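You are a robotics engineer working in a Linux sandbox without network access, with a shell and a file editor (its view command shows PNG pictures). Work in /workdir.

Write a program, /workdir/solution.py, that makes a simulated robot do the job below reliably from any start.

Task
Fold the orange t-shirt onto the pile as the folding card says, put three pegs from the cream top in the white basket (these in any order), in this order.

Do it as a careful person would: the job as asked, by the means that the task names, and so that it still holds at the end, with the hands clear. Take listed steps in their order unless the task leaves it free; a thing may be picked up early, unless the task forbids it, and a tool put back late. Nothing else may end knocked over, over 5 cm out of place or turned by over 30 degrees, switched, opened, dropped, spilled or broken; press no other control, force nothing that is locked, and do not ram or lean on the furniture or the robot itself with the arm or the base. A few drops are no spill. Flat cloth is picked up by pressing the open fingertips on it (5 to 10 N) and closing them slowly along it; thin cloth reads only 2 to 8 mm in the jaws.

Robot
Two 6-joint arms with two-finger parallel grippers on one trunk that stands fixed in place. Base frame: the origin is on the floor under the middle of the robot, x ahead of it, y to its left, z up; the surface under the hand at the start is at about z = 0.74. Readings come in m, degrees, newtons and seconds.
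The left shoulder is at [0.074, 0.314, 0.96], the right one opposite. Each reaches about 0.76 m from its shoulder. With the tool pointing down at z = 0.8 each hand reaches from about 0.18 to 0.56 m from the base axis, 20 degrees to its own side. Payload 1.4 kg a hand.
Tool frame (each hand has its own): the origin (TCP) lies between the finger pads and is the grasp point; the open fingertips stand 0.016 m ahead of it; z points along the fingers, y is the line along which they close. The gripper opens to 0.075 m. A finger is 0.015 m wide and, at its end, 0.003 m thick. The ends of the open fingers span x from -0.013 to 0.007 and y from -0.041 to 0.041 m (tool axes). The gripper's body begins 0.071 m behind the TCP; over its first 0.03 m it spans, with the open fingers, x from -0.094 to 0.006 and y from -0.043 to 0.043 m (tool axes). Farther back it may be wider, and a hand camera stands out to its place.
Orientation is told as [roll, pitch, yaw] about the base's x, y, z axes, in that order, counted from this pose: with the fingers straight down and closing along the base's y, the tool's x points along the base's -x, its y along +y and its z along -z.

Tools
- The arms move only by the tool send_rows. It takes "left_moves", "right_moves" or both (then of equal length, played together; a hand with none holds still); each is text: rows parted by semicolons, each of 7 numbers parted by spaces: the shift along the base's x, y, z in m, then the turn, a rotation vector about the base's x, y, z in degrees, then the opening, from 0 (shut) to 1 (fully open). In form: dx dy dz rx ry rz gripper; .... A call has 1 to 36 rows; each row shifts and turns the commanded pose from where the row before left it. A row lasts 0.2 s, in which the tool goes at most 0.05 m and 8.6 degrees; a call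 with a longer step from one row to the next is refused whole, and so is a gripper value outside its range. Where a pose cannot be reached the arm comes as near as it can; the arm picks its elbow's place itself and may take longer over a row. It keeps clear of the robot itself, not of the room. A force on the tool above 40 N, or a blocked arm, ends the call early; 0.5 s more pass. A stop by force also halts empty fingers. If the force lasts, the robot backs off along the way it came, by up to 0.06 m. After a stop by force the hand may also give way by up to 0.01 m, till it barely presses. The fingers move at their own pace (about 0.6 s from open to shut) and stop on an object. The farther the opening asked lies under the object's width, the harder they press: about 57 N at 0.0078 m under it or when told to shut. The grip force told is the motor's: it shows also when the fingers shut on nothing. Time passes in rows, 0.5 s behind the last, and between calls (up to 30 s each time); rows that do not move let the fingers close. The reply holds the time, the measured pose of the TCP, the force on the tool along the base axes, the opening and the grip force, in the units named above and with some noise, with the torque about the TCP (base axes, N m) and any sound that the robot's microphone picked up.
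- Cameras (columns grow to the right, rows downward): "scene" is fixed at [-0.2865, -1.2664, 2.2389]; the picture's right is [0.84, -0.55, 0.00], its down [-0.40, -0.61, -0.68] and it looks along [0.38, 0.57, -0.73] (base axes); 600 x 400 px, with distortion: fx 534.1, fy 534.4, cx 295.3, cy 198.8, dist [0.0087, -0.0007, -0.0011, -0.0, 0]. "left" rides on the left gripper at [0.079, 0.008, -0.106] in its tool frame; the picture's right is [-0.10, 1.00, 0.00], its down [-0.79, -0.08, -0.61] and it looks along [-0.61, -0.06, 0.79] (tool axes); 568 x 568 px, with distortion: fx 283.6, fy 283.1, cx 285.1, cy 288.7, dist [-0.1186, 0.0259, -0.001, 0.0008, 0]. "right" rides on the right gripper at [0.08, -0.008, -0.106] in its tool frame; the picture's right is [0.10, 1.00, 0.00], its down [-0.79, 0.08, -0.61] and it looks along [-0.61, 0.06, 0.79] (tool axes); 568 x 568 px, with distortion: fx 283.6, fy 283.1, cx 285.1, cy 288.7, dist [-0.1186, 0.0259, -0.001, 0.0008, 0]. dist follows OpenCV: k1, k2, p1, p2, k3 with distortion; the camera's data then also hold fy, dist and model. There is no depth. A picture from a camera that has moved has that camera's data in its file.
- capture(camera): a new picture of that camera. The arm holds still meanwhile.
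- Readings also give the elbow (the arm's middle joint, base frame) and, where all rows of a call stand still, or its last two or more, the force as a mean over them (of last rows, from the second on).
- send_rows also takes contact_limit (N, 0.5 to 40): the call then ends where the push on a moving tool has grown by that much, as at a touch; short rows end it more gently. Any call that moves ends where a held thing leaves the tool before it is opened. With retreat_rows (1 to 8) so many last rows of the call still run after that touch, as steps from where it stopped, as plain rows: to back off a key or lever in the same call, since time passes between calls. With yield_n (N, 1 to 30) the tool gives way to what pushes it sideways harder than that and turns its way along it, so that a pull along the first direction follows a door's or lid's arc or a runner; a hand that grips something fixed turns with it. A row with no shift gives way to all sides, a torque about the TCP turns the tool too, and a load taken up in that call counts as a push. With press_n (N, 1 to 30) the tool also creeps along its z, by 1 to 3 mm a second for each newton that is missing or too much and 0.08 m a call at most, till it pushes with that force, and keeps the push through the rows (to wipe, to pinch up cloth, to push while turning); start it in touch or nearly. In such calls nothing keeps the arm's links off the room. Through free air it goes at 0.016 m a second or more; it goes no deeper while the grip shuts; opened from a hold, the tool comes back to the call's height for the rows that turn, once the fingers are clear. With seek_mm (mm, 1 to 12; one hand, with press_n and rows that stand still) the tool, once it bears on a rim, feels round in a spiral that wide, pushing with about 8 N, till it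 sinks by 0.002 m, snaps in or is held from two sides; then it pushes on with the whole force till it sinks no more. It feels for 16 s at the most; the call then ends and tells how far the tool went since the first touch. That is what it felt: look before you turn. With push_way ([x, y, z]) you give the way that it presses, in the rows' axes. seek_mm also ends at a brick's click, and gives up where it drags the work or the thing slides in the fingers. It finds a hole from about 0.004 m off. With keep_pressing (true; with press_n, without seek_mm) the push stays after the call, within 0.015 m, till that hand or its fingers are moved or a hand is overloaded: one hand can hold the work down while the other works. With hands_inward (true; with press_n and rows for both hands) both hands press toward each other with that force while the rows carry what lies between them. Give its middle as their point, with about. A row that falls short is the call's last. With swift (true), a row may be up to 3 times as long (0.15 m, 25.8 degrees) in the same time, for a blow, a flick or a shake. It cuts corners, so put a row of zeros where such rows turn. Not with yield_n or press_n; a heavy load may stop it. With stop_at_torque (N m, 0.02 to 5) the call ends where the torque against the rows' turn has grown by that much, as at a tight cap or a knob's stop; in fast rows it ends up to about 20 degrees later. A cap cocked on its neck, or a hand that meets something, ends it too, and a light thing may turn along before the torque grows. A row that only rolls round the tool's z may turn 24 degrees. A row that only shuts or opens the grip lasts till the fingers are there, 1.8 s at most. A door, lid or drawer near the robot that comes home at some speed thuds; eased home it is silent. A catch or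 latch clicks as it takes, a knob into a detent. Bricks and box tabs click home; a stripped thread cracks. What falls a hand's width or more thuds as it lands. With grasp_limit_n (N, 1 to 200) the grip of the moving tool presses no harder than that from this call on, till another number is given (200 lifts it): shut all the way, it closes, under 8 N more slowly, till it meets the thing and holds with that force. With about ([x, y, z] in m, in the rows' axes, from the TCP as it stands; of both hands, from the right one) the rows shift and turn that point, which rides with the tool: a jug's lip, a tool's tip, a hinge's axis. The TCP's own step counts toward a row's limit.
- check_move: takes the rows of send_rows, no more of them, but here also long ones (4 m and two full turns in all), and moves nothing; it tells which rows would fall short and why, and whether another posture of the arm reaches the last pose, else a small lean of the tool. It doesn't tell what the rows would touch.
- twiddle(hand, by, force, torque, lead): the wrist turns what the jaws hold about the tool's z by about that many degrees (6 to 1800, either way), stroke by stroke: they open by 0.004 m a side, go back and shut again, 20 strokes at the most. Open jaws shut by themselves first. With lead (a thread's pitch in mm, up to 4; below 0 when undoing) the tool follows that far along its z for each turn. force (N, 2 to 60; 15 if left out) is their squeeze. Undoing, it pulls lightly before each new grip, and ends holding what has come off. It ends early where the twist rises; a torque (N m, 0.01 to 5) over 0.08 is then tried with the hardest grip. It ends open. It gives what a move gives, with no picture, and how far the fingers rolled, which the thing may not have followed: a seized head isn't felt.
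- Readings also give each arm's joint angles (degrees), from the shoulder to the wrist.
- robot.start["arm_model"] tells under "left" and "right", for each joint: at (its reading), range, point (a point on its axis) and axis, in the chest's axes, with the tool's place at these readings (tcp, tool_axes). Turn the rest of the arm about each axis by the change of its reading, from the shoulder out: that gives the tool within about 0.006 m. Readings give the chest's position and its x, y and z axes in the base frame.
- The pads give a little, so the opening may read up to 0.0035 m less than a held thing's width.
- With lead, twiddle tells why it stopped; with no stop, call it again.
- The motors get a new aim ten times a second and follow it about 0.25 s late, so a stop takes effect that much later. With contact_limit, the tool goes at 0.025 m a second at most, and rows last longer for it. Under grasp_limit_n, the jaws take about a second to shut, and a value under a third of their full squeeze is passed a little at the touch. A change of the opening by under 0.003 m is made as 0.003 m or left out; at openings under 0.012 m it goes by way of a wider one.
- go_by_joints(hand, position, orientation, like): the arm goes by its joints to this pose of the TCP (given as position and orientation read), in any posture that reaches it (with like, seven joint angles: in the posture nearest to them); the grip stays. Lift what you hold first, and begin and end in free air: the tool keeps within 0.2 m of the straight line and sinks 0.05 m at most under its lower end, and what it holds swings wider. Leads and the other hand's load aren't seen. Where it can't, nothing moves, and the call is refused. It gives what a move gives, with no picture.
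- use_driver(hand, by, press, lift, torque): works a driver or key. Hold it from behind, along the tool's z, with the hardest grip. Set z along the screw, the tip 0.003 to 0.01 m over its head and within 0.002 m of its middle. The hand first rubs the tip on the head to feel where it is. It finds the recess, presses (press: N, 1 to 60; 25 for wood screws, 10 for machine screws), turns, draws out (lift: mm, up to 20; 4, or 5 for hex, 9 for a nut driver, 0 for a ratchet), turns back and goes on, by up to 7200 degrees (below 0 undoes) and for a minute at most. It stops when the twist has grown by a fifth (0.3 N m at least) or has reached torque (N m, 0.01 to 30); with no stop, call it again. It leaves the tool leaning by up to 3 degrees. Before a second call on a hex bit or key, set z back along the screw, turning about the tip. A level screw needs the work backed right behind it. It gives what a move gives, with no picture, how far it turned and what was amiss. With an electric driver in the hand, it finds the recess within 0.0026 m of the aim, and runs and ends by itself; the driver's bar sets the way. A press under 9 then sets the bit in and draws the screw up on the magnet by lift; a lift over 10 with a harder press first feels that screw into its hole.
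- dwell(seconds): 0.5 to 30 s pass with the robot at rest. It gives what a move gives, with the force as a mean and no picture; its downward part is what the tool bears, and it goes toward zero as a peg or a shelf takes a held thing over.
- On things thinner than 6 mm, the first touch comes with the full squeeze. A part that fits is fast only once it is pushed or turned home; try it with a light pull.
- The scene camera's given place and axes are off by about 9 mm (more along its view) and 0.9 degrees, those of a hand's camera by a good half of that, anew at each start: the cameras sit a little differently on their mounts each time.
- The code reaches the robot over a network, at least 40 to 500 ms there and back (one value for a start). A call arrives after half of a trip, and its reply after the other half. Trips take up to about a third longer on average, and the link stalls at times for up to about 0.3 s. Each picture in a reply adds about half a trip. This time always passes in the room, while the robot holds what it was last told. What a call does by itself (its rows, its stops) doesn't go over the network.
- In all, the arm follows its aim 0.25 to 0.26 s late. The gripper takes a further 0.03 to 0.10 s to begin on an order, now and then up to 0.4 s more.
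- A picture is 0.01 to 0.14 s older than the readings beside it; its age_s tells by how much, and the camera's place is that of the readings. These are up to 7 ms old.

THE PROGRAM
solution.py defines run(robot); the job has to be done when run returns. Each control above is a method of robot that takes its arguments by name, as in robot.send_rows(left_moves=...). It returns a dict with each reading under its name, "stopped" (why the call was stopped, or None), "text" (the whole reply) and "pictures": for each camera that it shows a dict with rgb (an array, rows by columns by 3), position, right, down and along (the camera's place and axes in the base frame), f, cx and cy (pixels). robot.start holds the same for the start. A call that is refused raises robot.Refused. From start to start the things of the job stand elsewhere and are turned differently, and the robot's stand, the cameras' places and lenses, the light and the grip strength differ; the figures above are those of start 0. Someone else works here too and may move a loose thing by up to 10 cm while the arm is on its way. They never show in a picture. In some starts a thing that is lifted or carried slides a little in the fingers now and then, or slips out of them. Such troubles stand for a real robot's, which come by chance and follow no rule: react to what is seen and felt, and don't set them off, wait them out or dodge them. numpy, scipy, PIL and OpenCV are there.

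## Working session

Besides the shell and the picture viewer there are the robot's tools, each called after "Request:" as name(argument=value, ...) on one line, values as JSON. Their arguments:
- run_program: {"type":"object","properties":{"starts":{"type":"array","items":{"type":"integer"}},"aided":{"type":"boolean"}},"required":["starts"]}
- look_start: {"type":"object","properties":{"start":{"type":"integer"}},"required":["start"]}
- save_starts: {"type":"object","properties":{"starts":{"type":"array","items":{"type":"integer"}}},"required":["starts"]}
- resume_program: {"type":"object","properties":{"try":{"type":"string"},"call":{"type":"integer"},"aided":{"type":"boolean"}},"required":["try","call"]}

Start 0 reads:
t: 0.0
left_position: [0.2263, 0.5021, 1.0067]
left_orientation: [0.0, 0.6, 0.6]
left_force: [-0.2, 0.7, 0.2]
left_moment: [0.02, 0.0, 0.04]
left_width: 0.075
left_gripper_force: 0.0
left_joint angles: [-43.7, 4.9, 0.0, 93.5, 82.0, 90.5, -43.1]
left_elbow: [0.091, 0.3291, 1.223]
right_position: [0.2924, -0.4209, 1.0068]
right_orientation: [-0.4, 0.3, -0.5]
right_force: [-0.5, -0.2, -0.2]
right_moment: [0.02, 0.01, 0.04]
right_width: 0.075
right_gripper_force: 0.1
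right_joint angles: [-23.4, 6.8, 0.0, 91.4, 81.9, 90.5, -22.8]
right_elbow: [0.1068, -0.3201, 1.222]
chest position: [-0.0001, -0.0002, 0.9599]
chest axes: [[1.0, -0.0004, 0.0], [0.0004, 1.0, 0.0], [0.0, 0.0, 1.0]]
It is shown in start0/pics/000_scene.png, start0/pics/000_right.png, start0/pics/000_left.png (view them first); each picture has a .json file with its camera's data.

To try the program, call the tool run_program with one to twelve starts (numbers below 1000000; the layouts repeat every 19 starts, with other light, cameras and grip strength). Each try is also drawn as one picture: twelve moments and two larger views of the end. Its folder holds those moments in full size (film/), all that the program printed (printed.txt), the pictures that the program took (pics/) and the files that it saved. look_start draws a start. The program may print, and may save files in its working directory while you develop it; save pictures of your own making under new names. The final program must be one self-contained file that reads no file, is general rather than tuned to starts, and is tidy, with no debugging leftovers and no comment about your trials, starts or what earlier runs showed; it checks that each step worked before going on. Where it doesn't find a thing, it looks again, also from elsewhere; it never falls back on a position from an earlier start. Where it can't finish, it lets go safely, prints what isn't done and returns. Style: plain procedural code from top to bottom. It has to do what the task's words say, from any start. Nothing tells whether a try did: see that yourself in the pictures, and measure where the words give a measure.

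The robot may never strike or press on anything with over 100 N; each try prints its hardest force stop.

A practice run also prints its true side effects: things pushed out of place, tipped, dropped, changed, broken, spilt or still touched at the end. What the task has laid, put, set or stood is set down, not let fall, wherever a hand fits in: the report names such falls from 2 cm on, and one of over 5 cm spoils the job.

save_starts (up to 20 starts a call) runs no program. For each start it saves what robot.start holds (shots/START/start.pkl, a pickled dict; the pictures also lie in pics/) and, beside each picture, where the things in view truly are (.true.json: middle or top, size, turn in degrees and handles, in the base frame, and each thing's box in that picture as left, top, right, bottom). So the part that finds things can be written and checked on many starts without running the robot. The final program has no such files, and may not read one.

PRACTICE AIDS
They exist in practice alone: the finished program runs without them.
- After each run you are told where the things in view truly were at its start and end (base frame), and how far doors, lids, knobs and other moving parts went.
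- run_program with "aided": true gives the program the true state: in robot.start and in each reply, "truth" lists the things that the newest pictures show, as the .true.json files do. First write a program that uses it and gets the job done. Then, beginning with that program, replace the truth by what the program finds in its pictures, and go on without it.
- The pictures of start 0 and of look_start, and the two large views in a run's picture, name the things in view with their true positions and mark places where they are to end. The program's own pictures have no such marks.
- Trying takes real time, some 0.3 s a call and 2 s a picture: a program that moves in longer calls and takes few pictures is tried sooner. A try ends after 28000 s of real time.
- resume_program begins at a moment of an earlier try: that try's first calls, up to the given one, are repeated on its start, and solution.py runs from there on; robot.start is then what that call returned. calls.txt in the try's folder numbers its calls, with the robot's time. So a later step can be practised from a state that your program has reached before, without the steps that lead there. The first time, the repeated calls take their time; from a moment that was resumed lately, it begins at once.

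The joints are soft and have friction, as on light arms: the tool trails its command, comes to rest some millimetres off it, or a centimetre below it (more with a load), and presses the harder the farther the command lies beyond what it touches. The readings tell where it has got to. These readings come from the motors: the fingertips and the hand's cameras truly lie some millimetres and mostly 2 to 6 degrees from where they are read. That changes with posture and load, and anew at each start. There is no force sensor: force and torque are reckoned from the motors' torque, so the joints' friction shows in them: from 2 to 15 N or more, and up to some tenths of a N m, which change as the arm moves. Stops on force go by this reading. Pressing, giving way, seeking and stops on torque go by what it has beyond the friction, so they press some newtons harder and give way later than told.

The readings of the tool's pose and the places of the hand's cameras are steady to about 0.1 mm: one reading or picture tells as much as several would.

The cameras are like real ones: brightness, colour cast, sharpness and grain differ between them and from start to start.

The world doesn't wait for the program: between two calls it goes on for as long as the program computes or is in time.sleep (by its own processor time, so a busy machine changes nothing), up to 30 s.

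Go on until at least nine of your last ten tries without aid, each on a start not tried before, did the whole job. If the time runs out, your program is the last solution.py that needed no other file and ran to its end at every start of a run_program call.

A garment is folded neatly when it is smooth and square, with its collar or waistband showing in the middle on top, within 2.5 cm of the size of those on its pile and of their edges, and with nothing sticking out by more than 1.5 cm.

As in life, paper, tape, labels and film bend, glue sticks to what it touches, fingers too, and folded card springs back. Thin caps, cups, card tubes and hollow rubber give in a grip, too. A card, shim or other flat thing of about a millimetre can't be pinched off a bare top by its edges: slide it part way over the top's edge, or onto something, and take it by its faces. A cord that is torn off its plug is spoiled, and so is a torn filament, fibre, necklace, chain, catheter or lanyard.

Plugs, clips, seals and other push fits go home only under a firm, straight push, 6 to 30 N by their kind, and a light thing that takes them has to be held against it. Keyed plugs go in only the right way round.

```bash
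cd /workdir; ls -laR . | head -50; cat start0/pics/*.json; nproc; free -g; python3 -c "import cv2, scipy, numpy; print(cv2.__version__, scipy.__version__, numpy.__version__)"
```

```text
.:
total 16
drwxr-xr-x  4 agent agent 4096 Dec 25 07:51 .
drwxr-xr-x 22 root  root  4096 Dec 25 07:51 ..
drwxr-xr-x  2 agent agent 4096 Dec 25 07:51 pics
drwxr-xr-x  3 agent agent 4096 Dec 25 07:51 start0

./pics:
total 8
drwxr-xr-x 2 agent agent 4096 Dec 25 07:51 .
drwxr-xr-x 4 agent agent 4096 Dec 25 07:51 ..

./start0:
total 12
drwxr-xr-x 3 agent agent 4096 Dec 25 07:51 .
drwxr-xr-x 4 agent agent 4096 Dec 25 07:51 ..
drwxr-xr-x 2 agent agent 4096 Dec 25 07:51 pics

./start0/pics:
total 1172
drwxr-xr-x 2 agent agent   4096 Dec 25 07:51 .
drwxr-xr-x 3 agent agent   4096 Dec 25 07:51 ..
-rw-r--r-- 1 agent agent    275 Jan  1  1970 000_left.json
-rw-r--r-- 1 agent agent 420837 Jan  1  1970 000_left.png
-rw-r--r-- 1 agent agent    277 Jan  1  1970 000_right.json
-rw-r--r-- 1 agent agent 428977 Jan  1  1970 000_right.png
-rw-r--r-- 1 agent agent    277 Jan  1  1970 000_scene.json
-rw-r--r-- 1 agent agent 324237 Jan  1  1970 000_scene.png
{"position": [0.1487, 0.5102, 1.1136], "right": [0.0887, 0.9961, 0.0003], "down": [0.7948, -0.071, 0.6027], "along": [0.6004, -0.0532, -0.798], "f": 283.6, "cx": 285.1, "cy": 288.7, "fy": 283.1, "dist": [-0.1186, 0.0259, -0.001, 0.0008, 0], "model": "radial", "age_s": 0.045}{"position": [0.2134, -0.4272, 1.1136], "right": [-0.0865, 0.9962, -0.0068], "down": [0.791, 0.0729, 0.6073], "along": [0.6056, 0.0471, -0.7944], "f": 283.6, "cx": 285.1, "cy": 288.7, "fy": 283.1, "dist": [-0.1186, 0.0259, -0.001, 0.0008, 0], "model": "radial", "age_s": 0.025}{"position": [-0.2865, -1.2664, 2.2389], "right": [0.8366, -0.5479, 0.0], "down": [-0.3993, -0.6097, -0.6847], "along":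 [0.3752, 0.5728, -0.7288], "f": 534.1, "cx": 295.3, "cy": 198.8, "fy": 534.4, "dist": [0.0087, -0.0007, -0.0011, -0.0, 0], "model": "radial", "age_s": 0.103}2
               total        used        free      shared  buff/cache   available
Mem:               3           0           3           0           0           3
Swap:              0           0           0
4.12.0 1.16.1 2.3.5
```

View /workdir/start0/pics/000_scene.png

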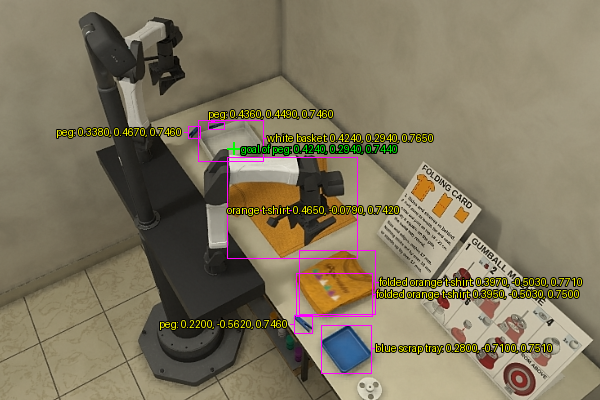

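View /workdir/start0/pics/000_right.png

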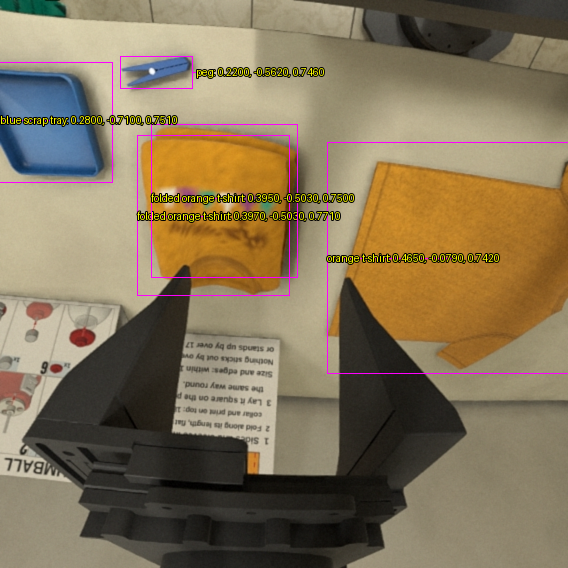

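View /workdir/start0/pics/000_left.png

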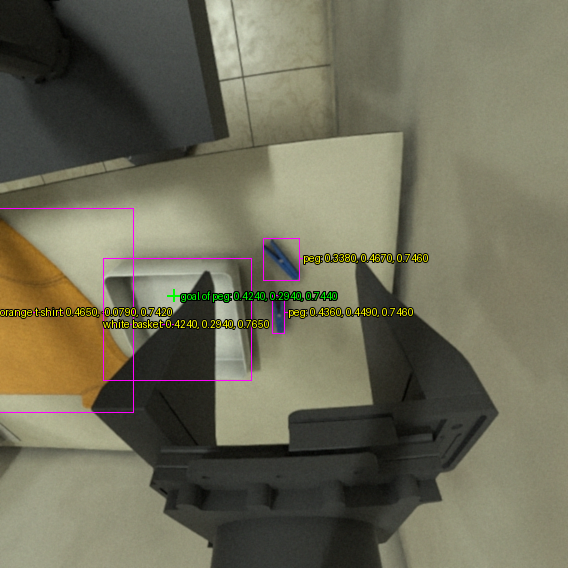

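Request:
save_starts(starts=[0,1,2,3,4,5,6,7,8,9,10,11,12,13,14,15,16,17,18])

```text
shots/0: start.pkl, pics/000_scene.true.json, pics/000_right.true.json, pics/000_left.true.json
shots/1: start.pkl, pics/000_scene.true.json, pics/000_right.true.json, pics/000_left.true.json
shots/2: start.pkl, pics/000_scene.true.json, pics/000_right.true.json, pics/000_left.true.json
shots/3: start.pkl, pics/000_scene.true.json, pics/000_right.true.json, pics/000_left.true.json
shots/4: start.pkl, pics/000_scene.true.json, pics/000_right.true.json, pics/000_left.true.json
shots/5: start.pkl, pics/000_scene.true.json, pics/000_right.true.json, pics/000_left.true.json
shots/6: start.pkl, pics/000_scene.true.json, pics/000_right.true.json, pics/000_left.true.json
shots/7: start.pkl, pics/000_scene.true.json, pics/000_right.true.json, pics/000_left.true.json
shots/8: start.pkl, pics/000_scene.true.json, pics/000_right.true.json, pics/000_left.true.json
shots/9: start.pkl, pics/000_scene.true.json, pics/000_right.true.json, pics/000_left.true.json
shots/10: start.pkl, pics/000_scene.true.json, pics/000_right.true.json, pics/000_left.true.json
shots/11: start.pkl, pics/000_scene.true.json, pics/000_right.true.json, pics/000_left.true.json
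shots/12: start.pkl, pics/000_scene.true.json, pics/000_right.true.json, pics/000_left.true.json
shots/13: start.pkl, pics/000_scene.true.json, pics/000_right.true.json, pics/000_left.true.json
shots/14: start.pkl, pics/000_scene.true.json, pics/000_right.true.json, pics/000_left.true.json
shots/15: start.pkl, pics/000_scene.true.json, pics/000_right.true.json, pics/000_left.true.json
shots/16: start.pkl, pics/000_scene.true.json, pics/000_right.true.json, pics/000_left.true.json
shots/17: start.pkl, pics/000_scene.true.json, pics/000_right.true.json, pics/000_left.true.json
shots/18: start.pkl, pics/000_scene.true.json, pics/000_right.true.json, pics/000_left.true.json
```

```bash
cd /workdir; ls shots/0 shots/0/pics; cat shots/0/pics/*true.json; python3 -c "
import pickle
d=pickle.load(open('shots/0/start.pkl','rb'))
for k,v in d.items():
    if k=='pictures':
        for c,p in v.items():
            print(c,{a:(b if a!='rgb' else b.shape) for a,b in p.items()})
    else: print(k,':',v)
"
```

```text
shots/0:
pics
start.pkl

shots/0/pics:
000_left.json
000_left.png
000_left.true.json
000_right.json
000_right.png
000_right.true.json
000_scene.json
000_scene.png
000_scene.true.json
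{"time_s": 0.0, "things": [{"name": "orange t-shirt", "centre": [0.465, -0.079, 0.742], "corners": [[0.297, -0.309, 0.742], [0.63, -0.312, 0.742], [0.718, 0.034, 0.743], [0.213, 0.038, 0.743]], "top_z": 0.748, "own_corners": [[0.63, -0.312, 0.742], [0.297, -0.309, 0.742], [0.213, 0.038, 0.743], [0.718, 0.034, 0.743]], "lies_open": 1.0, "neck": [0.466, 0.124, 0.742], "box": [-8, 208, 133, 412]}, {"name": "peg", "centre": [0.22, -0.562, 0.746], "size": [0.072, 0.017, 0.012], "yaw": -78.0, "tilt": 0, "foot_top_z": [0.74, 0.752]}, {"name": "white basket", "top": [0.424, 0.294, 0.744], "size": [0.18, 0.2], "yaw": -95.0}, {"name": "peg", "centre": [0.338, 0.467, 0.746], "size": [0.072, 0.017, 0.012], "yaw": -148.0, "tilt": 0, "foot_top_z": [0.74, 0.752], "box": [263, 238, 299, 280]}, {"name": "peg", "centre": [0.436, 0.449, 0.746], "size": [0.072, 0.017, 0.012], "yaw": 176.0, "tilt": 0, "foot_top_z": [0.74, 0.752], "box": [272, 295, 284, 333]}, {"name": "folded orange t-shirt", "centre": [0.397, -0.503, 0.771], "size": [0.189, 0.229, 0.021], "yaw": -92.0, "tilt": 0, "foot_top_z": [0.761, 0.782]}, {"name": "folded orange t-shirt", "centre": [0.395, -0.503, 0.75], "size": [0.189, 0.229, 0.021], "yaw": -95.0, "tilt": 0, "foot_top_z": [0.738, 0.762]}, {"name": "white basket", "centre": [0.424, 0.294, 0.765], "size": [0.195, 0.215, 0.05], "yaw": -95.0, "tilt": 0, "foot_top_z": [0.74, 0.79], "box": [103, 258, 251, 380]}, {"name": "blue scrap tray", "centre": [0.28, -0.71, 0.751], "size": [0.12, 0.11, 0.022], "yaw": -90.0, "tilt": 0, "foot_top_z": [0.74, 0.762]}]}{"time_s": 0.0, "things": [{"name": "orange t-shirt", "centre": [0.465, -0.079, 0.742], "corners": [[0.297, -0.309, 0.742], [0.63, -0.312, 0.742], [0.718, 0.034, 0.743], [0.213, 0.038, 0.743]], "top_z": 0.748, "own_corners":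 [[0.63, -0.312, 0.742], [0.297, -0.309, 0.742], [0.213, 0.038, 0.743], [0.718, 0.034, 0.743]], "lies_open": 1.0, "neck": [0.466, 0.124, 0.742], "box": [327, 142, 580, 373]}, {"name": "peg", "centre": [0.22, -0.562, 0.746], "size": [0.072, 0.017, 0.012], "yaw": -78.0, "tilt": 0, "foot_top_z": [0.74, 0.752], "box": [120, 56, 192, 88]}, {"name": "white basket", "top": [0.424, 0.294, 0.744], "size": [0.18, 0.2], "yaw": -95.0}, {"name": "peg", "centre": [0.338, 0.467, 0.746], "size": [0.072, 0.017, 0.012], "yaw": -148.0, "tilt": 0, "foot_top_z": [0.74, 0.752]}, {"name": "peg", "centre": [0.436, 0.449, 0.746], "size": [0.072, 0.017, 0.012], "yaw": 176.0, "tilt": 0, "foot_top_z": [0.74, 0.752]}, {"name": "folded orange t-shirt", "centre": [0.397, -0.503, 0.771], "size": [0.189, 0.229, 0.021], "yaw": -92.0, "tilt": 0, "foot_top_z": [0.761, 0.782], "box": [137, 135, 289, 295]}, {"name": "folded orange t-shirt", "centre": [0.395, -0.503, 0.75], "size": [0.189, 0.229, 0.021], "yaw": -95.0, "tilt": 0, "foot_top_z": [0.738, 0.762], "box": [151, 124, 297, 277]}, {"name": "white basket", "centre": [0.424, 0.294, 0.765], "size": [0.195, 0.215, 0.05], "yaw": -95.0, "tilt": 0, "foot_top_z": [0.74, 0.79]}, {"name": "blue scrap tray", "centre": [0.28, -0.71, 0.751], "size": [0.12, 0.11, 0.022], "yaw": -90.0, "tilt": 0, "foot_top_z": [0.74, 0.762], "box": [-7, 62, 112, 182]}]}{"time_s": 0.0, "things": [{"name": "orange t-shirt", "centre": [0.465, -0.079, 0.742], "corners": [[0.297, -0.309, 0.742], [0.63, -0.312, 0.742], [0.718, 0.034, 0.743], [0.213, 0.038, 0.743]], "top_z": 0.748, "own_corners": [[0.63, -0.312, 0.742], [0.297, -0.309, 0.742], [0.213, 0.038, 0.743], [0.718, 0.034, 0.743]], "lies_open": 1.0, "neck": [0.466, 0.124, 0.742], "box": [227, 157, 357, 258]}, {"name": "peg", "centre":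 [0.22, -0.562, 0.746], "size": [0.072, 0.017, 0.012], "yaw": -78.0, "tilt": 0, "foot_top_z": [0.74, 0.752], "box": [294, 315, 312, 333]}, {"name": "white basket", "top": [0.424, 0.294, 0.744], "size": [0.18, 0.2], "yaw": -95.0}, {"name": "peg", "centre": [0.338, 0.467, 0.746], "size": [0.072, 0.017, 0.012], "yaw": -148.0, "tilt": 0, "foot_top_z": [0.74, 0.752], "box": [188, 126, 200, 138]}, {"name": "peg", "centre": [0.436, 0.449, 0.746], "size": [0.072, 0.017, 0.012], "yaw": 176.0, "tilt": 0, "foot_top_z": [0.74, 0.752], "box": [208, 122, 224, 129]}, {"name": "folded orange t-shirt", "centre": [0.397, -0.503, 0.771], "size": [0.189, 0.229, 0.021], "yaw": -92.0, "tilt": 0, "foot_top_z": [0.761, 0.782], "box": [299, 250, 375, 314]}, {"name": "folded orange t-shirt", "centre": [0.395, -0.503, 0.75], "size": [0.189, 0.229, 0.021], "yaw": -95.0, "tilt": 0, "foot_top_z": [0.738, 0.762], "box": [296, 273, 372, 316]}, {"name": "white basket", "centre": [0.424, 0.294, 0.765], "size": [0.195, 0.215, 0.05], "yaw": -95.0, "tilt": 0, "foot_top_z": [0.74, 0.79], "box": [198, 120, 263, 161]}, {"name": "blue scrap tray", "centre": [0.28, -0.71, 0.751], "size": [0.12, 0.11, 0.022], "yaw": -90.0, "tilt": 0, "foot_top_z": [0.74, 0.762], "box": [321, 325, 371, 373]}]}stopped : None
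text : t: 0.0
left_position: [0.2263, 0.5021, 1.0067]
left_orientation: [0.0, 0.6, 0.6]
left_force: [-0.2, 0.7, 0.2]
left_moment: [0.02, 0.0, 0.04]
left_width: 0.075
left_gripper_force: 0.0
left_joint angles: [-43.7, 4.9, 0.0, 93.5, 82.0, 90.5, -43.1]
left_elbow: [0.091, 0.3291, 1.223]
right_position: [0.2924, -0.4209, 1.0068]
right_orientation: [-0.4, 0.3, -0.5]
right_force: [-0.5, -0.2, -0.2]
right_moment: [0.02, 0.01, 0.04]
right_width: 0.075
right_gripper_force: 0.1
right_joint angles: [-23.4, 6.8, 0.0, 91.4, 81.9, 90.5, -22.8]
right_elbow: [0.1068, -0.3201, 1.222]
chest position: [-0.0001, -0.0002, 0.9599]
chest axes: [[1.0, -0.0004, 0.0], [0.0004, 1.0, 0.0], [0.0, 0.0, 1.0]]
t : 0.0
left_position : [0.2263, 0.5021, 1.0067]
left_orientation : [0.0, 0.6, 0.6]
left_force : [-0.2, 0.7, 0.2]
left_moment : [0.02, 0.0, 0.04]
left_width : 0.075
left_gripper_force : 0.0
left_joint angles : [-43.7, 4.9, 0.0, 93.5, 82.0, 90.5, -43.1]
left_elbow : [0.091, 0.3291, 1.223]
right_position : [0.2924, -0.4209, 1.0068]
right_orientation : [-0.4, 0.3, -0.5]
right_force : [-0.5, -0.2, -0.2]
right_moment : [0.02, 0.01, 0.04]
right_width : 0.075
right_gripper_force : 0.1
right_joint angles : [-23.4, 6.8, 0.0, 91.4, 81.9, 90.5, -22.8]
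right_elbow : [0.1068, -0.3201, 1.222]
chest position : [-0.0001, -0.0002, 0.9599]
chest axes : [[1.0, -0.0004, 0.0], [0.0004, 1.0, 0.0], [0.0, 0.0, 1.0]]
scene {'position': array([-0.2865, -1.2664,  2.2389]), 'right': array([ 0.8366, -0.5479,  0.    ]), 'down': array([-0.3993, -0.6097, -0.6847]), 'along': array([ 0.3752,  0.5728, -0.7288]), 'f': 534.1, 'cx': 295.3, 'cy': 198.8, 'fy': 534.4, 'dist': array([ 0.0087, -0.0007, -0.0011, -0.    ,  0.    ]), 'model': 'radial', 'age_s': 0.103, 'rgb': (400, 600, 3)}
right {'position': array([ 0.2134, -0.4272,  1.1136]), 'right': array([-0.0865,  0.9962, -0.0068]), 'down': array([0.791 , 0.0729, 0.6073]), 'along': array([ 0.6056,  0.0471, -0.7944]), 'f': 283.6, 'cx': 285.1, 'cy': 288.7, 'fy': 283.1, 'dist': array([-0.1186,  0.0259, -0.001 ,  0.0008,  0.    ]), 'model': 'radial', 'age_s': 0.025, 'rgb': (568, 568, 3)}
left {'position': array([0.1487, 0.5102, 1.1136]), 'right': array([8.870e-02, 9.961e-01, 3.000e-04]), 'down': array([ 0.7948, -0.071 ,  0.6027]), 'along': array([ 0.6004, -0.0532, -0.798 ]), 'f': 283.6, 'cx': 285.1, 'cy': 288.7, 'fy': 283.1, 'dist': array([-0.1186,  0.0259, -0.001 ,  0.0008,  0.    ]), 'model': 'radial', 'age_s': 0.045, 'rgb': (568, 568, 3)}
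arm_model : {'left': {'at': [-43.71, 4.87, 0.0, 93.52, 82.02, 90.45, -43.1], 'range': [[-148.0, 173.0], [-88.0, 118.0], [0.0, 0.0], [2.0, 175.0], [-88.0, 88.0], [2.0, 178.0], [-118.0, 118.0]], 'point': [[0.06, 0.3, -0.0409], [0.0745, 0.3138, 0.0], [0.0745, 0.3138, 0.0], [0.0907, 0.3293, 0.263], [0.2722, 0.5028, 0.2866], [0.3004, 0.5298, 0.2124], [0.2714, 0.5025, 0.1773]], 'axis': [[0.0, 0.0, -1.0], [-0.691, 0.7228, 0.0], [0.0, 0.0, 0.0], [-0.691, 0.7228, 0.0], [-0.691, 0.7228, 0.0], [0.7228, 0.691, -0.0072], [0.0107, -0.0007, 0.9999]], 'slides': [False, False, False, False, False, False, False], 'tcp': [0.226, 0.5021, 0.0468], 'tool_axes': [[-0.9999, -0.0107, 0.0107], [-0.0106, 0.9999, 0.0009], [-0.0107, 0.0007, -0.9999]]}, 'right': {'at': [-23.37, 6.79, 0.0, 91.39, 81.89, 90.52, -22.85], 'range': [[-148.0, 173.0], [-88.0, 118.0], [0.0, 0.0], [2.0, 175.0], [-88.0, 88.0], [2.0, 178.0], [-118.0, 118.0]], 'point': [[0.06, -0.3, -0.0409], [0.0784, -0.3079, 0.0], [0.0784, -0.3079, 0.0], [0.107, -0.3203, 0.2621], [0.3375, -0.4199, 0.2867], [0.3737, -0.4355, 0.2126], [0.3372, -0.4201, 0.1774]], 'axis': [[0.0, 0.0, 1.0], [0.3967, 0.918, 0.0], [0.0, 0.0, 0.0], [0.3967, 0.918, 0.0], [0.3967, 0.918, 0.0], [-0.918, 0.3967, 0.0013], [-0.0048, -0.0078, -1.0]], 'slides': [False, False, False, False, False, False, False], 'tcp': [0.2926, -0.4208, 0.0466], 'tool_axes': [[-0.9999, 0.0091, 0.0047], [0.009, 0.9999, -0.0078], [-0.0048, -0.0078, -1.0]]}}
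```

```bash
cd /workdir; mkdir -p v; python3 -c "
import pickle, numpy as np, cv2
ims=[]
for s in range(19):
    d=pickle.load(open(f'shots/{s}/start.pkl','rb'))
    im=d['pictures']['scene']['rgb'].copy()
    cv2.putText(im,str(s),(5,25),0,0.9,(255,0,0),2)
    ims.append(im)
ims.append(ims[0]*0)
for k in range(0,20,6):
    g=ims[k:k+6]
    while len(g)<6: g.append(ims[0]*0)
    cv2.imwrite(f'v/sc{k//6}.png',np.vstack([np.hstack(g[:3]),np.hstack(g[3:])])[:,:,::-1])
"
```

```text
(no output)
```

View /workdir/v/sc0.png

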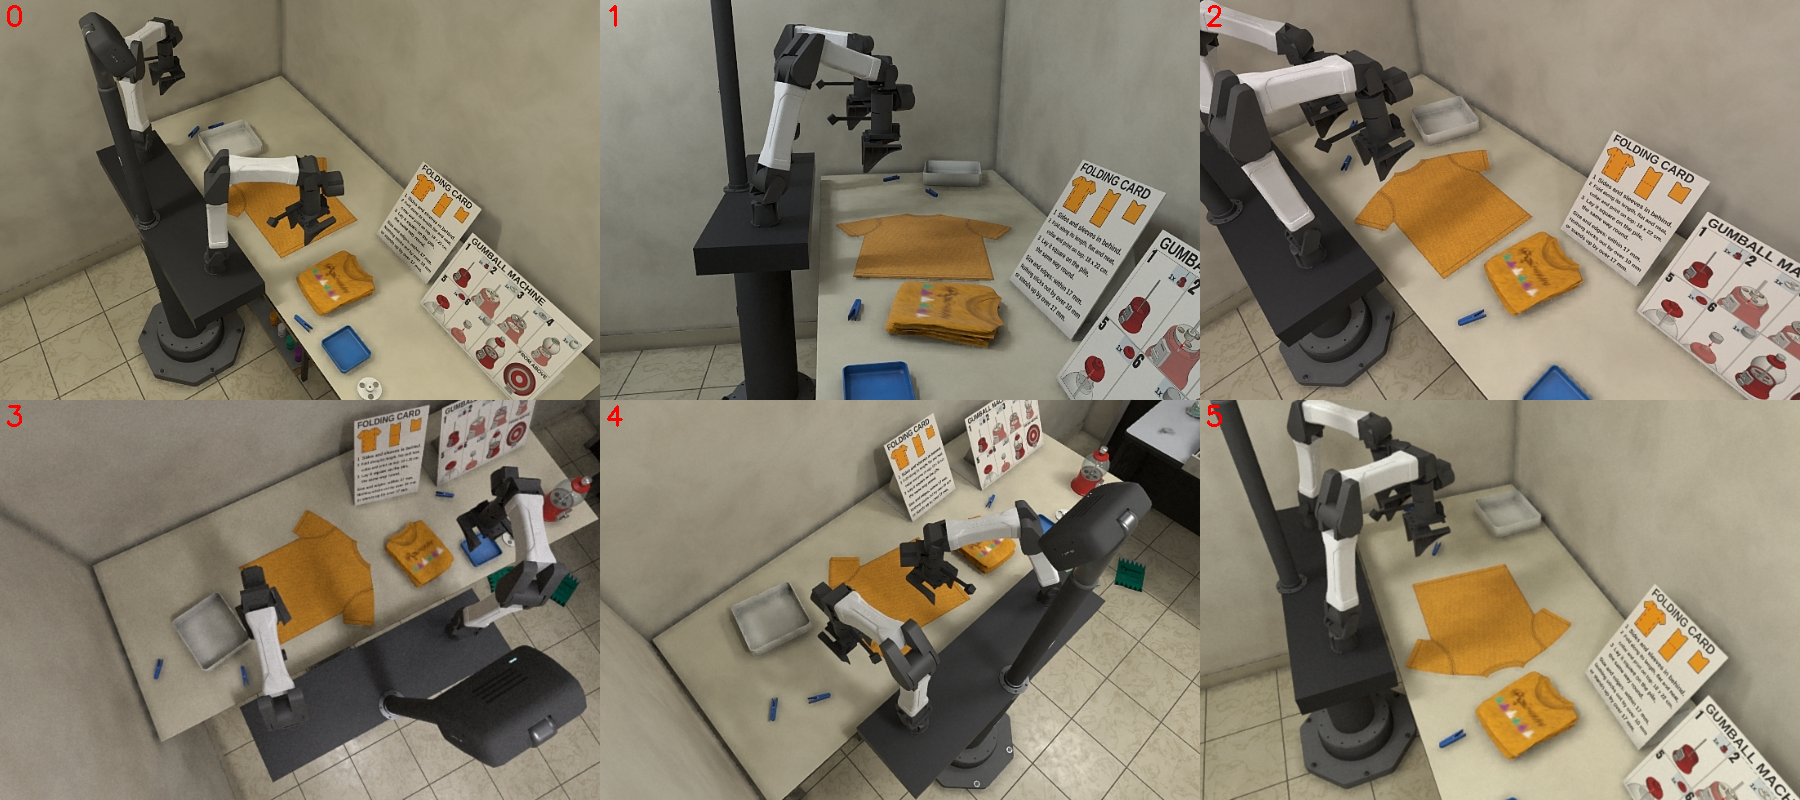

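View /workdir/v/sc1.png

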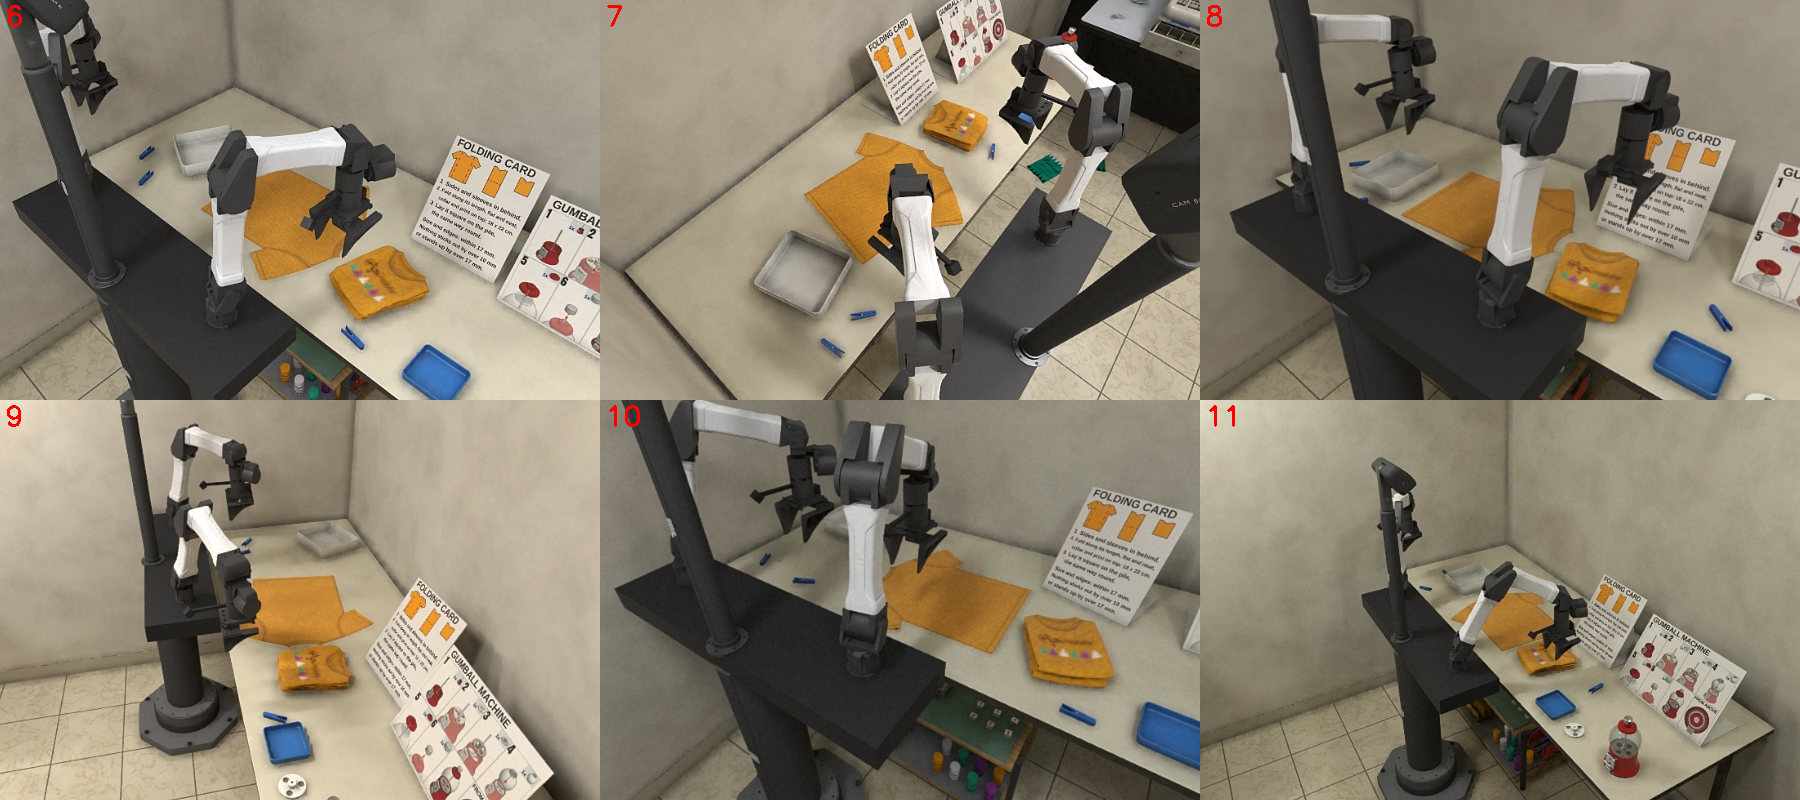

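View /workdir/v/sc2.png

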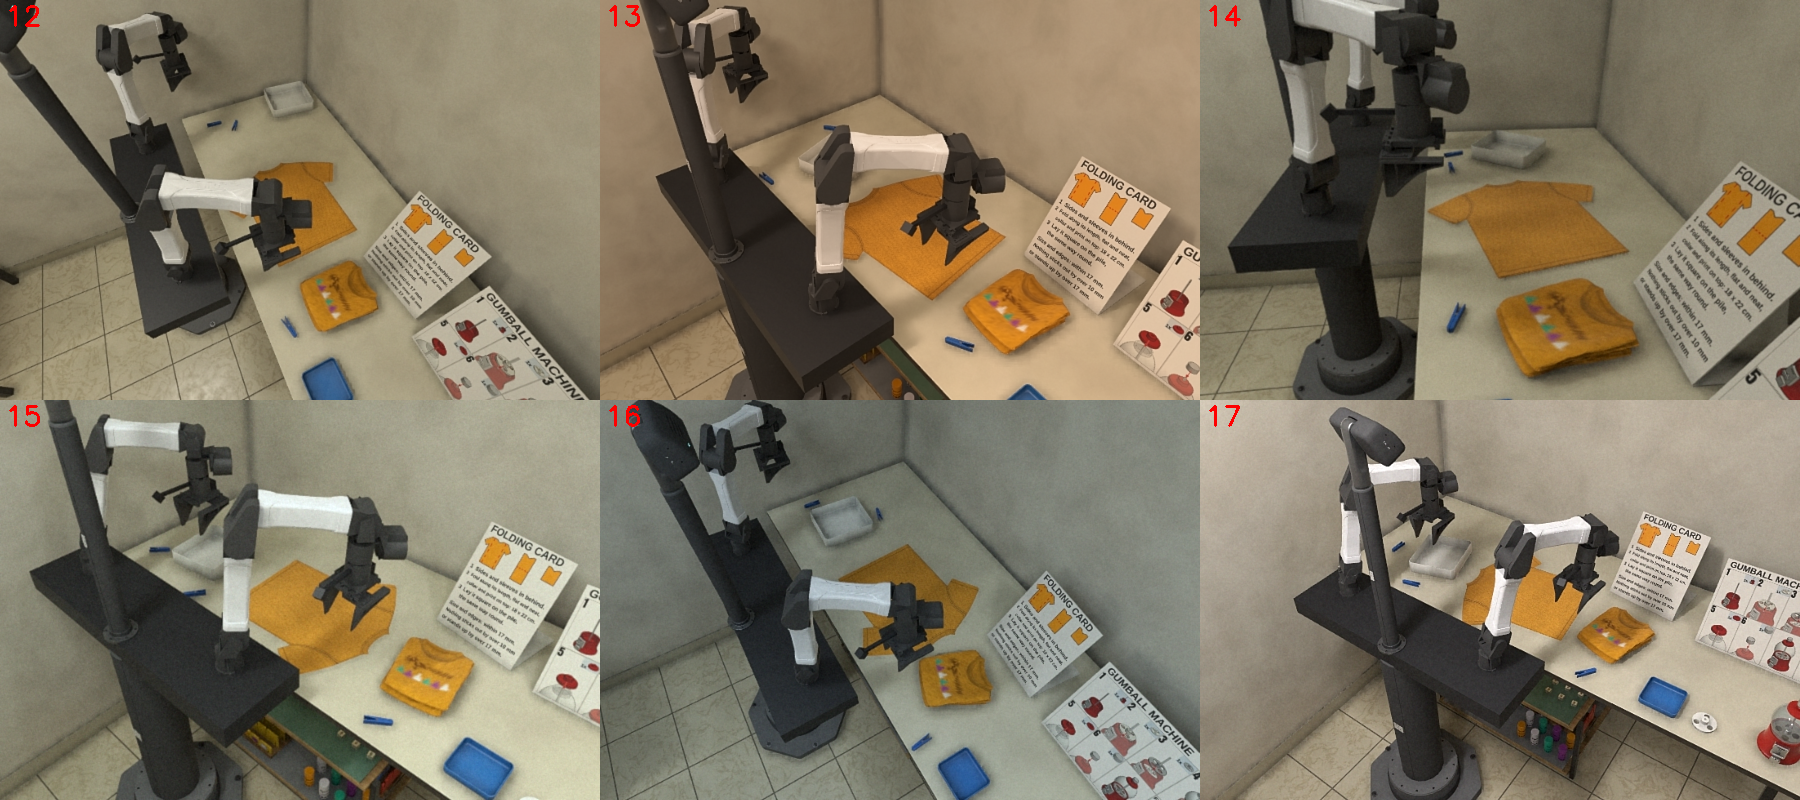

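```bash
cd /workdir; python3 -c "
import json,pickle
for s in range(19):
    d=pickle.load(open(f'shots/{s}/start.pkl','rb'))
    print('---',s,d['left_position'],d['right_position'],d['chest position'],d['pictures']['scene']['position'])
    for t in json.load(open(f'shots/{s}/pics/000_scene.true.json'))['things']:
        if t['name']=='orange t-shirt': print('  shirt',t['centre'],[c[:2] for c in t['own_corners']],t['neck'][:2])
        elif 'top' in t: pass
        else: print('  ',t['name'],t.get('centre'),t['size'] if t['name']!='peg' else '',t['yaw'])
"
```

```text
--- 0 [0.2263, 0.5021, 1.0067] [0.2924, -0.4209, 1.0068] [-0.0001, -0.0002, 0.9599] [-0.2865 -1.2664  2.2389]
  shirt [0.465, -0.079, 0.742] [[0.63, -0.312], [0.297, -0.309], [0.213, 0.038], [0.718, 0.034]] [0.466, 0.124]
   peg [0.22, -0.562, 0.746]  -78.0
   peg [0.338, 0.467, 0.746]  -148.0
   peg [0.436, 0.449, 0.746]  176.0
   folded orange t-shirt [0.397, -0.503, 0.771] [0.189, 0.229, 0.021] -92.0
   folded orange t-shirt [0.395, -0.503, 0.75] [0.189, 0.229, 0.021] -95.0
   white basket [0.424, 0.294, 0.765] [0.195, 0.215, 0.05] -95.0
   blue scrap tray [0.28, -0.71, 0.751] [0.12, 0.11, 0.022] -90.0
--- 1 [0.2851, 0.1726, 1.0123] [0.3142, -0.1073, 0.951] [-0.0001, 0.0001, 0.9599] [ 0.2057 -1.5247  1.3121]
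  shirt [0.466, -0.179, 0.742] [[0.589, -0.437], [0.261, -0.378], [0.238, -0.021], [0.735, -0.111]] [0.502, 0.02]
   peg [0.259, -0.539, 0.746]  -105.0
   peg [0.449, 0.437, 0.746]  30.0
   peg [0.571, 0.237, 0.746]  105.0
--- 2 [0.269, 0.0499, 0.9529] [0.2792, -0.2793, 1.0031] [-0.0, 0.0, 0.96] [ 0.041  -0.9614  1.6078]
  shirt [0.465, -0.279, 0.742] [[0.622, -0.517], [0.289, -0.503], [0.218, -0.153], [0.722, -0.175]] [0.474, -0.076]
   peg [0.271, -0.639, 0.746]  -20.0
   peg [0.444, 0.275, 0.746]  43.0
   peg [0.324, 0.097, 0.746]  -136.0
--- 3 [0.3132, 0.2393, 1.0106] [0.2633, -0.4523, 1.0082] [-0.0, -0.0001, 0.9601] [0.1256 0.2486 2.0498]
  shirt [0.465, 0.008, 0.742] [[0.296, 0.238], [0.629, 0.242], [0.719, -0.103], [0.214, -0.109]] [0.468, -0.194]
   peg [0.536, -0.614, 0.746]  54.0
   peg [0.255, 0.39, 0.746]  168.0
   peg [0.411, 0.652, 0.746]  -37.0
   folded orange t-shirt [0.376, -0.388, 0.771] [0.189, 0.229, 0.021] -80.0
   folded orange t-shirt [0.375, -0.378, 0.75] [0.189, 0.229, 0.021] -83.0
   blue scrap tray [0.28, -0.61, 0.751] [0.12, 0.11, 0.022] -90.0
   white basket [0.445, 0.425, 0.765] [0.195, 0.215, 0.05] -81.0
   new wheel [0.265, -0.745, 0.75] [0.07, 0.07, 0.02] -90.0
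--- 4 [0.2979, 0.303, 0.9499] [0.2691, -0.0038, 0.9515] [0.0002, -0.0, 0.9599] [-0.1334  0.5699  2.0995]
  shirt [0.466, 0.021, 0.742] [[0.588, -0.237], [0.261, -0.177], [0.239, 0.18], [0.735, 0.088]] [0.503, 0.22]
   peg [0.406, 0.571, 0.746]  -41.0
   peg [0.339, 0.445, 0.746]  64.0
   peg [0.517, -0.586, 0.746]  110.0
   white basket [0.664, 0.392, 0.765] [0.195, 0.215, 0.05] -13.0
   folded orange t-shirt [0.399, -0.384, 0.771] [0.189, 0.229, 0.021] -90.0
   folded orange t-shirt [0.397, -0.382, 0.75] [0.189, 0.229, 0.021] -93.0
--- 5 [0.2669, 0.0689, 1.0112] [0.3033, -0.1457, 1.0146] [-0.0, 0.0001, 0.9599] [ 0.0946 -1.2359  1.8382]
  shirt [0.465, -0.242, 0.742] [[0.309, -0.002], [0.642, -0.018], [0.711, -0.368], [0.207, -0.344]] [0.455, -0.444]
   peg [0.44, 0.153, 0.746]  57.0
   peg [0.249, -0.604, 0.746]  11.0
   peg [0.431, 0.439, 0.746]  162.0
--- 6 [0.2269, 0.5049, 1.0087] [0.29, -0.4181, 1.0079] [-0.0, 0.0, 0.9601] [-0.3885 -0.9282  1.8505]
  shirt [0.515, -0.092, 0.742] [[0.336, 0.131], [0.669, 0.149], [0.774, -0.193], [0.269, -0.22]] [0.526, -0.294]
   peg [0.309, 0.382, 0.746]  22.0
   peg [0.285, -0.509, 0.746]  80.0
   peg [0.395, 0.499, 0.746]  17.0
   folded orange t-shirt [0.466, -0.457, 0.771] [0.189, 0.229, 0.021] -110.0
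   folded orange t-shirt [0.464, -0.451, 0.75] [0.189, 0.229, 0.021] -113.0
   blue scrap tray [0.33, -0.71, 0.751] [0.12, 0.11, 0.022] -90.0
   white basket [0.54, 0.329, 0.765] [0.195, 0.215, 0.05] -117.0
--- 7 [0.2675, 0.058, 1.0112] [0.2472, -0.4852, 1.0082] [0.0, 0.0002, 0.9599] [0.0986 0.3543 1.7849]
  shirt [0.564, -0.191, 0.742] [[0.444, 0.068], [0.771, 0.005], [0.79, -0.352], [0.294, -0.256]] [0.525, -0.39]
   peg [0.373, -0.571, 0.746]  114.0
   peg [0.348, 0.297, 0.746]  -174.0
   peg [0.34, 0.18, 0.746]  50.0
   folded orange t-shirt [0.556, -0.583, 0.771] [0.189, 0.229, 0.021] -80.0
   white basket [0.552, 0.199, 0.765] [0.195, 0.215, 0.05] -75.0
   folded orange t-shirt [0.555, -0.574, 0.75] [0.189, 0.229, 0.021] -82.0
   blue scrap tray [0.38, -0.81, 0.751] [0.12, 0.11, 0.022] -90.0
--- 8 [0.3149, 0.2373, 1.0103] [0.302, -0.3934, 1.0066] [0.0, 0.0, 0.9599] [-0.4199 -0.6737  1.4905]
  shirt [0.465, 0.008, 0.742] [[0.289, 0.233], [0.622, 0.247], [0.722, -0.096], [0.218, -0.117]] [0.474, -0.194]
   peg [0.415, 0.588, 0.746]  -40.0
   peg [0.446, -0.617, 0.746]  -135.0
   peg [0.249, 0.39, 0.746]  150.0
   folded orange t-shirt [0.38, -0.346, 0.771] [0.189, 0.229, 0.021] -76.0
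   folded orange t-shirt [0.379, -0.337, 0.75] [0.189, 0.229, 0.021] -78.0
   white basket [0.421, 0.401, 0.765] [0.195, 0.215, 0.05] -86.0
   blue scrap tray [0.28, -0.61, 0.751] [0.12, 0.11, 0.022] -90.0
   folding card [0.7, -0.368, 0.881] [0.26, 0.203, 0.283] -91.0
   new wheel [0.265, -0.745, 0.75] [0.07, 0.07, 0.02] -90.0
--- 9 [0.2662, 0.0644, 1.0023] [0.1515, -0.6496, 0.9353] [-0.0002, 0.0, 0.96] [ 0.072  -1.8756  1.8738]
  shirt [0.464, -0.291, 0.742] [[0.332, -0.038], [0.662, -0.086], [0.697, -0.441], [0.198, -0.369]] [0.435, -0.492]
   peg [0.325, 0.187, 0.746]  14.0
   peg [0.361, 0.283, 0.746]  -129.0
   peg [0.268, -0.806, 0.746]  -33.0
   folded orange t-shirt [0.431, -0.646, 0.771] [0.189, 0.229, 0.021] -95.0
   folded orange t-shirt [0.429, -0.647, 0.75] [0.189, 0.229, 0.021] -98.0
   blue scrap tray [0.28, -0.91, 0.751] [0.12, 0.11, 0.022] -90.0
--- 10 [0.2633, 0.0763, 0.9718] [0.3205, -0.2284, 0.9508] [0.0001, 0.0, 0.9601] [-0.3778 -0.6808  1.4464]
  shirt [0.515, -0.229, 0.742] [[0.688, -0.456], [0.355, -0.466], [0.259, -0.122], [0.764, -0.107]] [0.509, -0.026]
   peg [0.279, -0.692, 0.746]  87.0
   peg [0.364, 0.388, 0.746]  28.0
   peg [0.338, 0.171, 0.746]  116.0
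   folded orange t-shirt [0.466, -0.611, 0.771] [0.189, 0.229, 0.021] -64.0
--- 11 [0.1804, 0.5253, 1.008] [0.3987, -0.4201, 0.8864] [0.0001, 0.0001, 0.9601] [-0.6209 -1.7644  2.1026]
  shirt [0.515, 0.071, 0.742] [[0.671, -0.168], [0.338, -0.153], [0.268, 0.198], [0.773, 0.174]] [0.525, 0.274]
   peg [0.447, 0.621, 0.746]  -82.0
   peg [0.529, -0.557, 0.746]  -172.0
   peg [0.279, 0.522, 0.746]  -57.0
   folded orange t-shirt [0.473, -0.306, 0.771] [0.189, 0.229, 0.021] -101.0
   folded orange t-shirt [0.471, -0.306, 0.75] [0.189, 0.229, 0.021] -104.0
   blue scrap tray [0.33, -0.56, 0.751] [0.12, 0.11, 0.022] -90.0
   new wheel [0.315, -0.695, 0.75] [0.07, 0.07, 0.02] -90.0
   folding card [0.753, -0.358, 0.881] [0.26, 0.203, 0.283] -90.0
   white basket [0.514, 0.453, 0.765] [0.195, 0.215, 0.05] -89.0
--- 12 [0.2338, 0.4978, 0.998] [0.2886, -0.4268, 1.0092] [0.0, -0.0001, 0.9599] [ 0.2083 -0.8245  1.8089]
  shirt [0.515, -0.129, 0.742] [[0.687, -0.356], [0.354, -0.365], [0.26, -0.02], [0.764, -0.008]] [0.51, 0.074]
   peg [0.302, -0.567, 0.746]  100.0
   peg [0.459, 0.412, 0.746]  -123.0
   peg [0.37, 0.468, 0.746]  174.0
   folded orange t-shirt [0.495, -0.55, 0.771] [0.189, 0.229, 0.021] -92.0
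   folded orange t-shirt [0.493, -0.549, 0.75] [0.189, 0.229, 0.021] -95.0
   blue scrap tray [0.33, -0.76, 0.751] [0.12, 0.11, 0.022] -90.0
--- 13 [0.2418, 0.4887, 1.0065] [0.2798, -0.4352, 1.0074] [0.0, -0.0, 0.9601] [-0.313  -1.0369  1.8465]
  shirt [0.464, -0.129, 0.742] [[0.66, -0.337], [0.33, -0.381], [0.199, -0.049], [0.699, 0.018]] [0.437, 0.072]
   peg [0.236, 0.353, 0.746]  96.0
   peg [0.292, -0.524, 0.746]  -60.0
   peg [0.58, 0.479, 0.746]  -53.0
   folded orange t-shirt [0.474, -0.547, 0.771] [0.189, 0.229, 0.021] -93.0
   folded orange t-shirt [0.472, -0.546, 0.75] [0.189, 0.229, 0.021] -95.0
   white basket [0.479, 0.278, 0.765] [0.195, 0.215, 0.05] -71.0
   blue scrap tray [0.28, -0.76, 0.751] [0.12, 0.11, 0.022] -90.0
--- 14 [0.2528, 0.0998, 1.0118] [0.2482, -0.4795, 1.0077] [0.0002, 0.0002, 0.96] [ 0.355  -1.1737  1.3417]
  shirt [0.564, -0.179, 0.742] [[0.774, -0.372], [0.448, -0.44], [0.293, -0.118], [0.787, -0.015]] [0.522, 0.019]
   peg [0.351, -0.554, 0.746]  69.0
   peg [0.375, 0.275, 0.746]  -159.0
   peg [0.361, 0.157, 0.746]  -86.0
   folded orange t-shirt [0.555, -0.605, 0.771] [0.189, 0.229, 0.021] -76.0
   folded orange t-shirt [0.554, -0.596, 0.75] [0.189, 0.229, 0.021] -79.0
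   white basket [0.573, 0.258, 0.765] [0.195, 0.215, 0.05] -124.0
   blue scrap tray [0.38, -0.81, 0.751] [0.12, 0.11, 0.022] -90.0
--- 15 [0.2657, 0.0644, 1.0116] [0.2333, -0.4945, 1.0112] [-0.0002, 0.0001, 0.9599] [-0.4977 -1.0265  1.7688]
  shirt [0.465, -0.242, 0.742] [[0.293, -0.014], [0.626, -0.006], [0.72, -0.35], [0.215, -0.362]] [0.47, -0.444]
   peg [0.266, 0.106, 0.746]  -37.0
   peg [0.346, 0.393, 0.746]  134.0
   peg [0.243, -0.619, 0.746]  123.0
   white basket [0.447, 0.218, 0.765] [0.195, 0.215, 0.05] -84.0
   folded orange t-shirt [0.451, -0.631, 0.771] [0.189, 0.229, 0.021] -80.0
   folded orange t-shirt [0.451, -0.621, 0.75] [0.189, 0.229, 0.021] -83.0
--- 16 [0.2467, 0.4838, 1.0076] [0.2788, -0.442, 1.0079] [0.0002, 0.0001, 0.9599] [-0.0072 -0.9291  2.0705]
  shirt [0.515, -0.142, 0.742] [[0.334, 0.079], [0.666, 0.101], [0.775, -0.24], [0.271, -0.272]] [0.529, -0.344]
   peg [0.42, 0.519, 0.746]  -2.0
   peg [0.647, 0.315, 0.746]  -105.0
   peg [0.275, -0.62, 0.746]  6.0
   folded orange t-shirt [0.482, -0.506, 0.771] [0.189, 0.229, 0.021] -112.0
   folded orange t-shirt [0.48, -0.498, 0.75] [0.189, 0.229, 0.021] -115.0
   white basket [0.48, 0.338, 0.765] [0.195, 0.215, 0.05] -93.0
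   blue scrap tray [0.33, -0.76, 0.751] [0.12, 0.11, 0.022] -90.0
--- 17 [0.3036, 0.1456, 1.0105] [0.2731, -0.4453, 1.0095] [0.0, -0.0001, 0.9598] [-0.8156 -0.9451  2.0449]
  shirt [0.514, -0.129, 0.742] [[0.705, -0.342], [0.373, -0.377], [0.251, -0.042], [0.753, 0.012]] [0.493, 0.072]
   peg [0.29, -0.518, 0.746]  142.0
   peg [0.315, 0.261, 0.746]  -73.0
   peg [0.469, 0.472, 0.746]  2.0
   folded orange t-shirt [0.499, -0.527, 0.771] [0.189, 0.229, 0.021] -104.0
   white basket [0.5, 0.258, 0.765] [0.195, 0.215, 0.05] -73.0
   folded orange t-shirt [0.497, -0.525, 0.75] [0.189, 0.229, 0.021] -107.0
   blue scrap tray [0.33, -0.76, 0.751] [0.12, 0.11, 0.022] -90.0
--- 18 [0.3058, 0.2508, 1.0104] [0.2899, -0.4191, 1.006] [-0.0, 0.0001, 0.9602] [-0.2632 -0.7179  1.6381]
  shirt [0.465, -0.142, 0.742] [[0.314, 0.101], [0.647, 0.078], [0.708, -0.273], [0.205, -0.239]] [0.451, -0.344]
   peg [0.423, 0.54, 0.746]  53.0
   peg [0.237, 0.428, 0.746]  135.0
   peg [0.235, -0.567, 0.746]  168.0
   white basket [0.458, 0.337, 0.765] [0.195, 0.215, 0.05] -64.0
   folded orange t-shirt [0.453, -0.576, 0.771] [0.189, 0.229, 0.021] -89.0
   folded orange t-shirt [0.451, -0.573, 0.75] [0.189, 0.229, 0.021] -91.0
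   blue scrap tray [0.28, -0.76, 0.751] [0.12, 0.11, 0.022] -90.0
```

```bash
cd /workdir; python3 -c "
import pickle, numpy as np, cv2
def L(s,c): return pickle.load(open(f'shots/{s}/start.pkl','rb'))['pictures'][c]['rgb']
a=cv2.resize(L(1,'scene')[150:350,400:580],None,fx=4,fy=4,interpolation=cv2.INTER_CUBIC)
b=cv2.resize(L(14,'scene')[160:390,420:600],None,fx=4,fy=4,interpolation=cv2.INTER_CUBIC)[:800]
c=cv2.resize(L(6,'scene')[120:320,390:570],None,fx=4,fy=4,interpolation=cv2.INTER_CUBIC)
cv2.imwrite('v/card.png',np.hstack([a,b,c])[:,:,::-1])
ims=[L(s,'right')[::-1,::-1] for s in (3,6,7,8,11,12)]
cv2.imwrite('v/r.png',np.vstack([np.hstack(ims[:3]),np.hstack(ims[3:])])[:,:,::-1])
"
```

```text
(no output)
```

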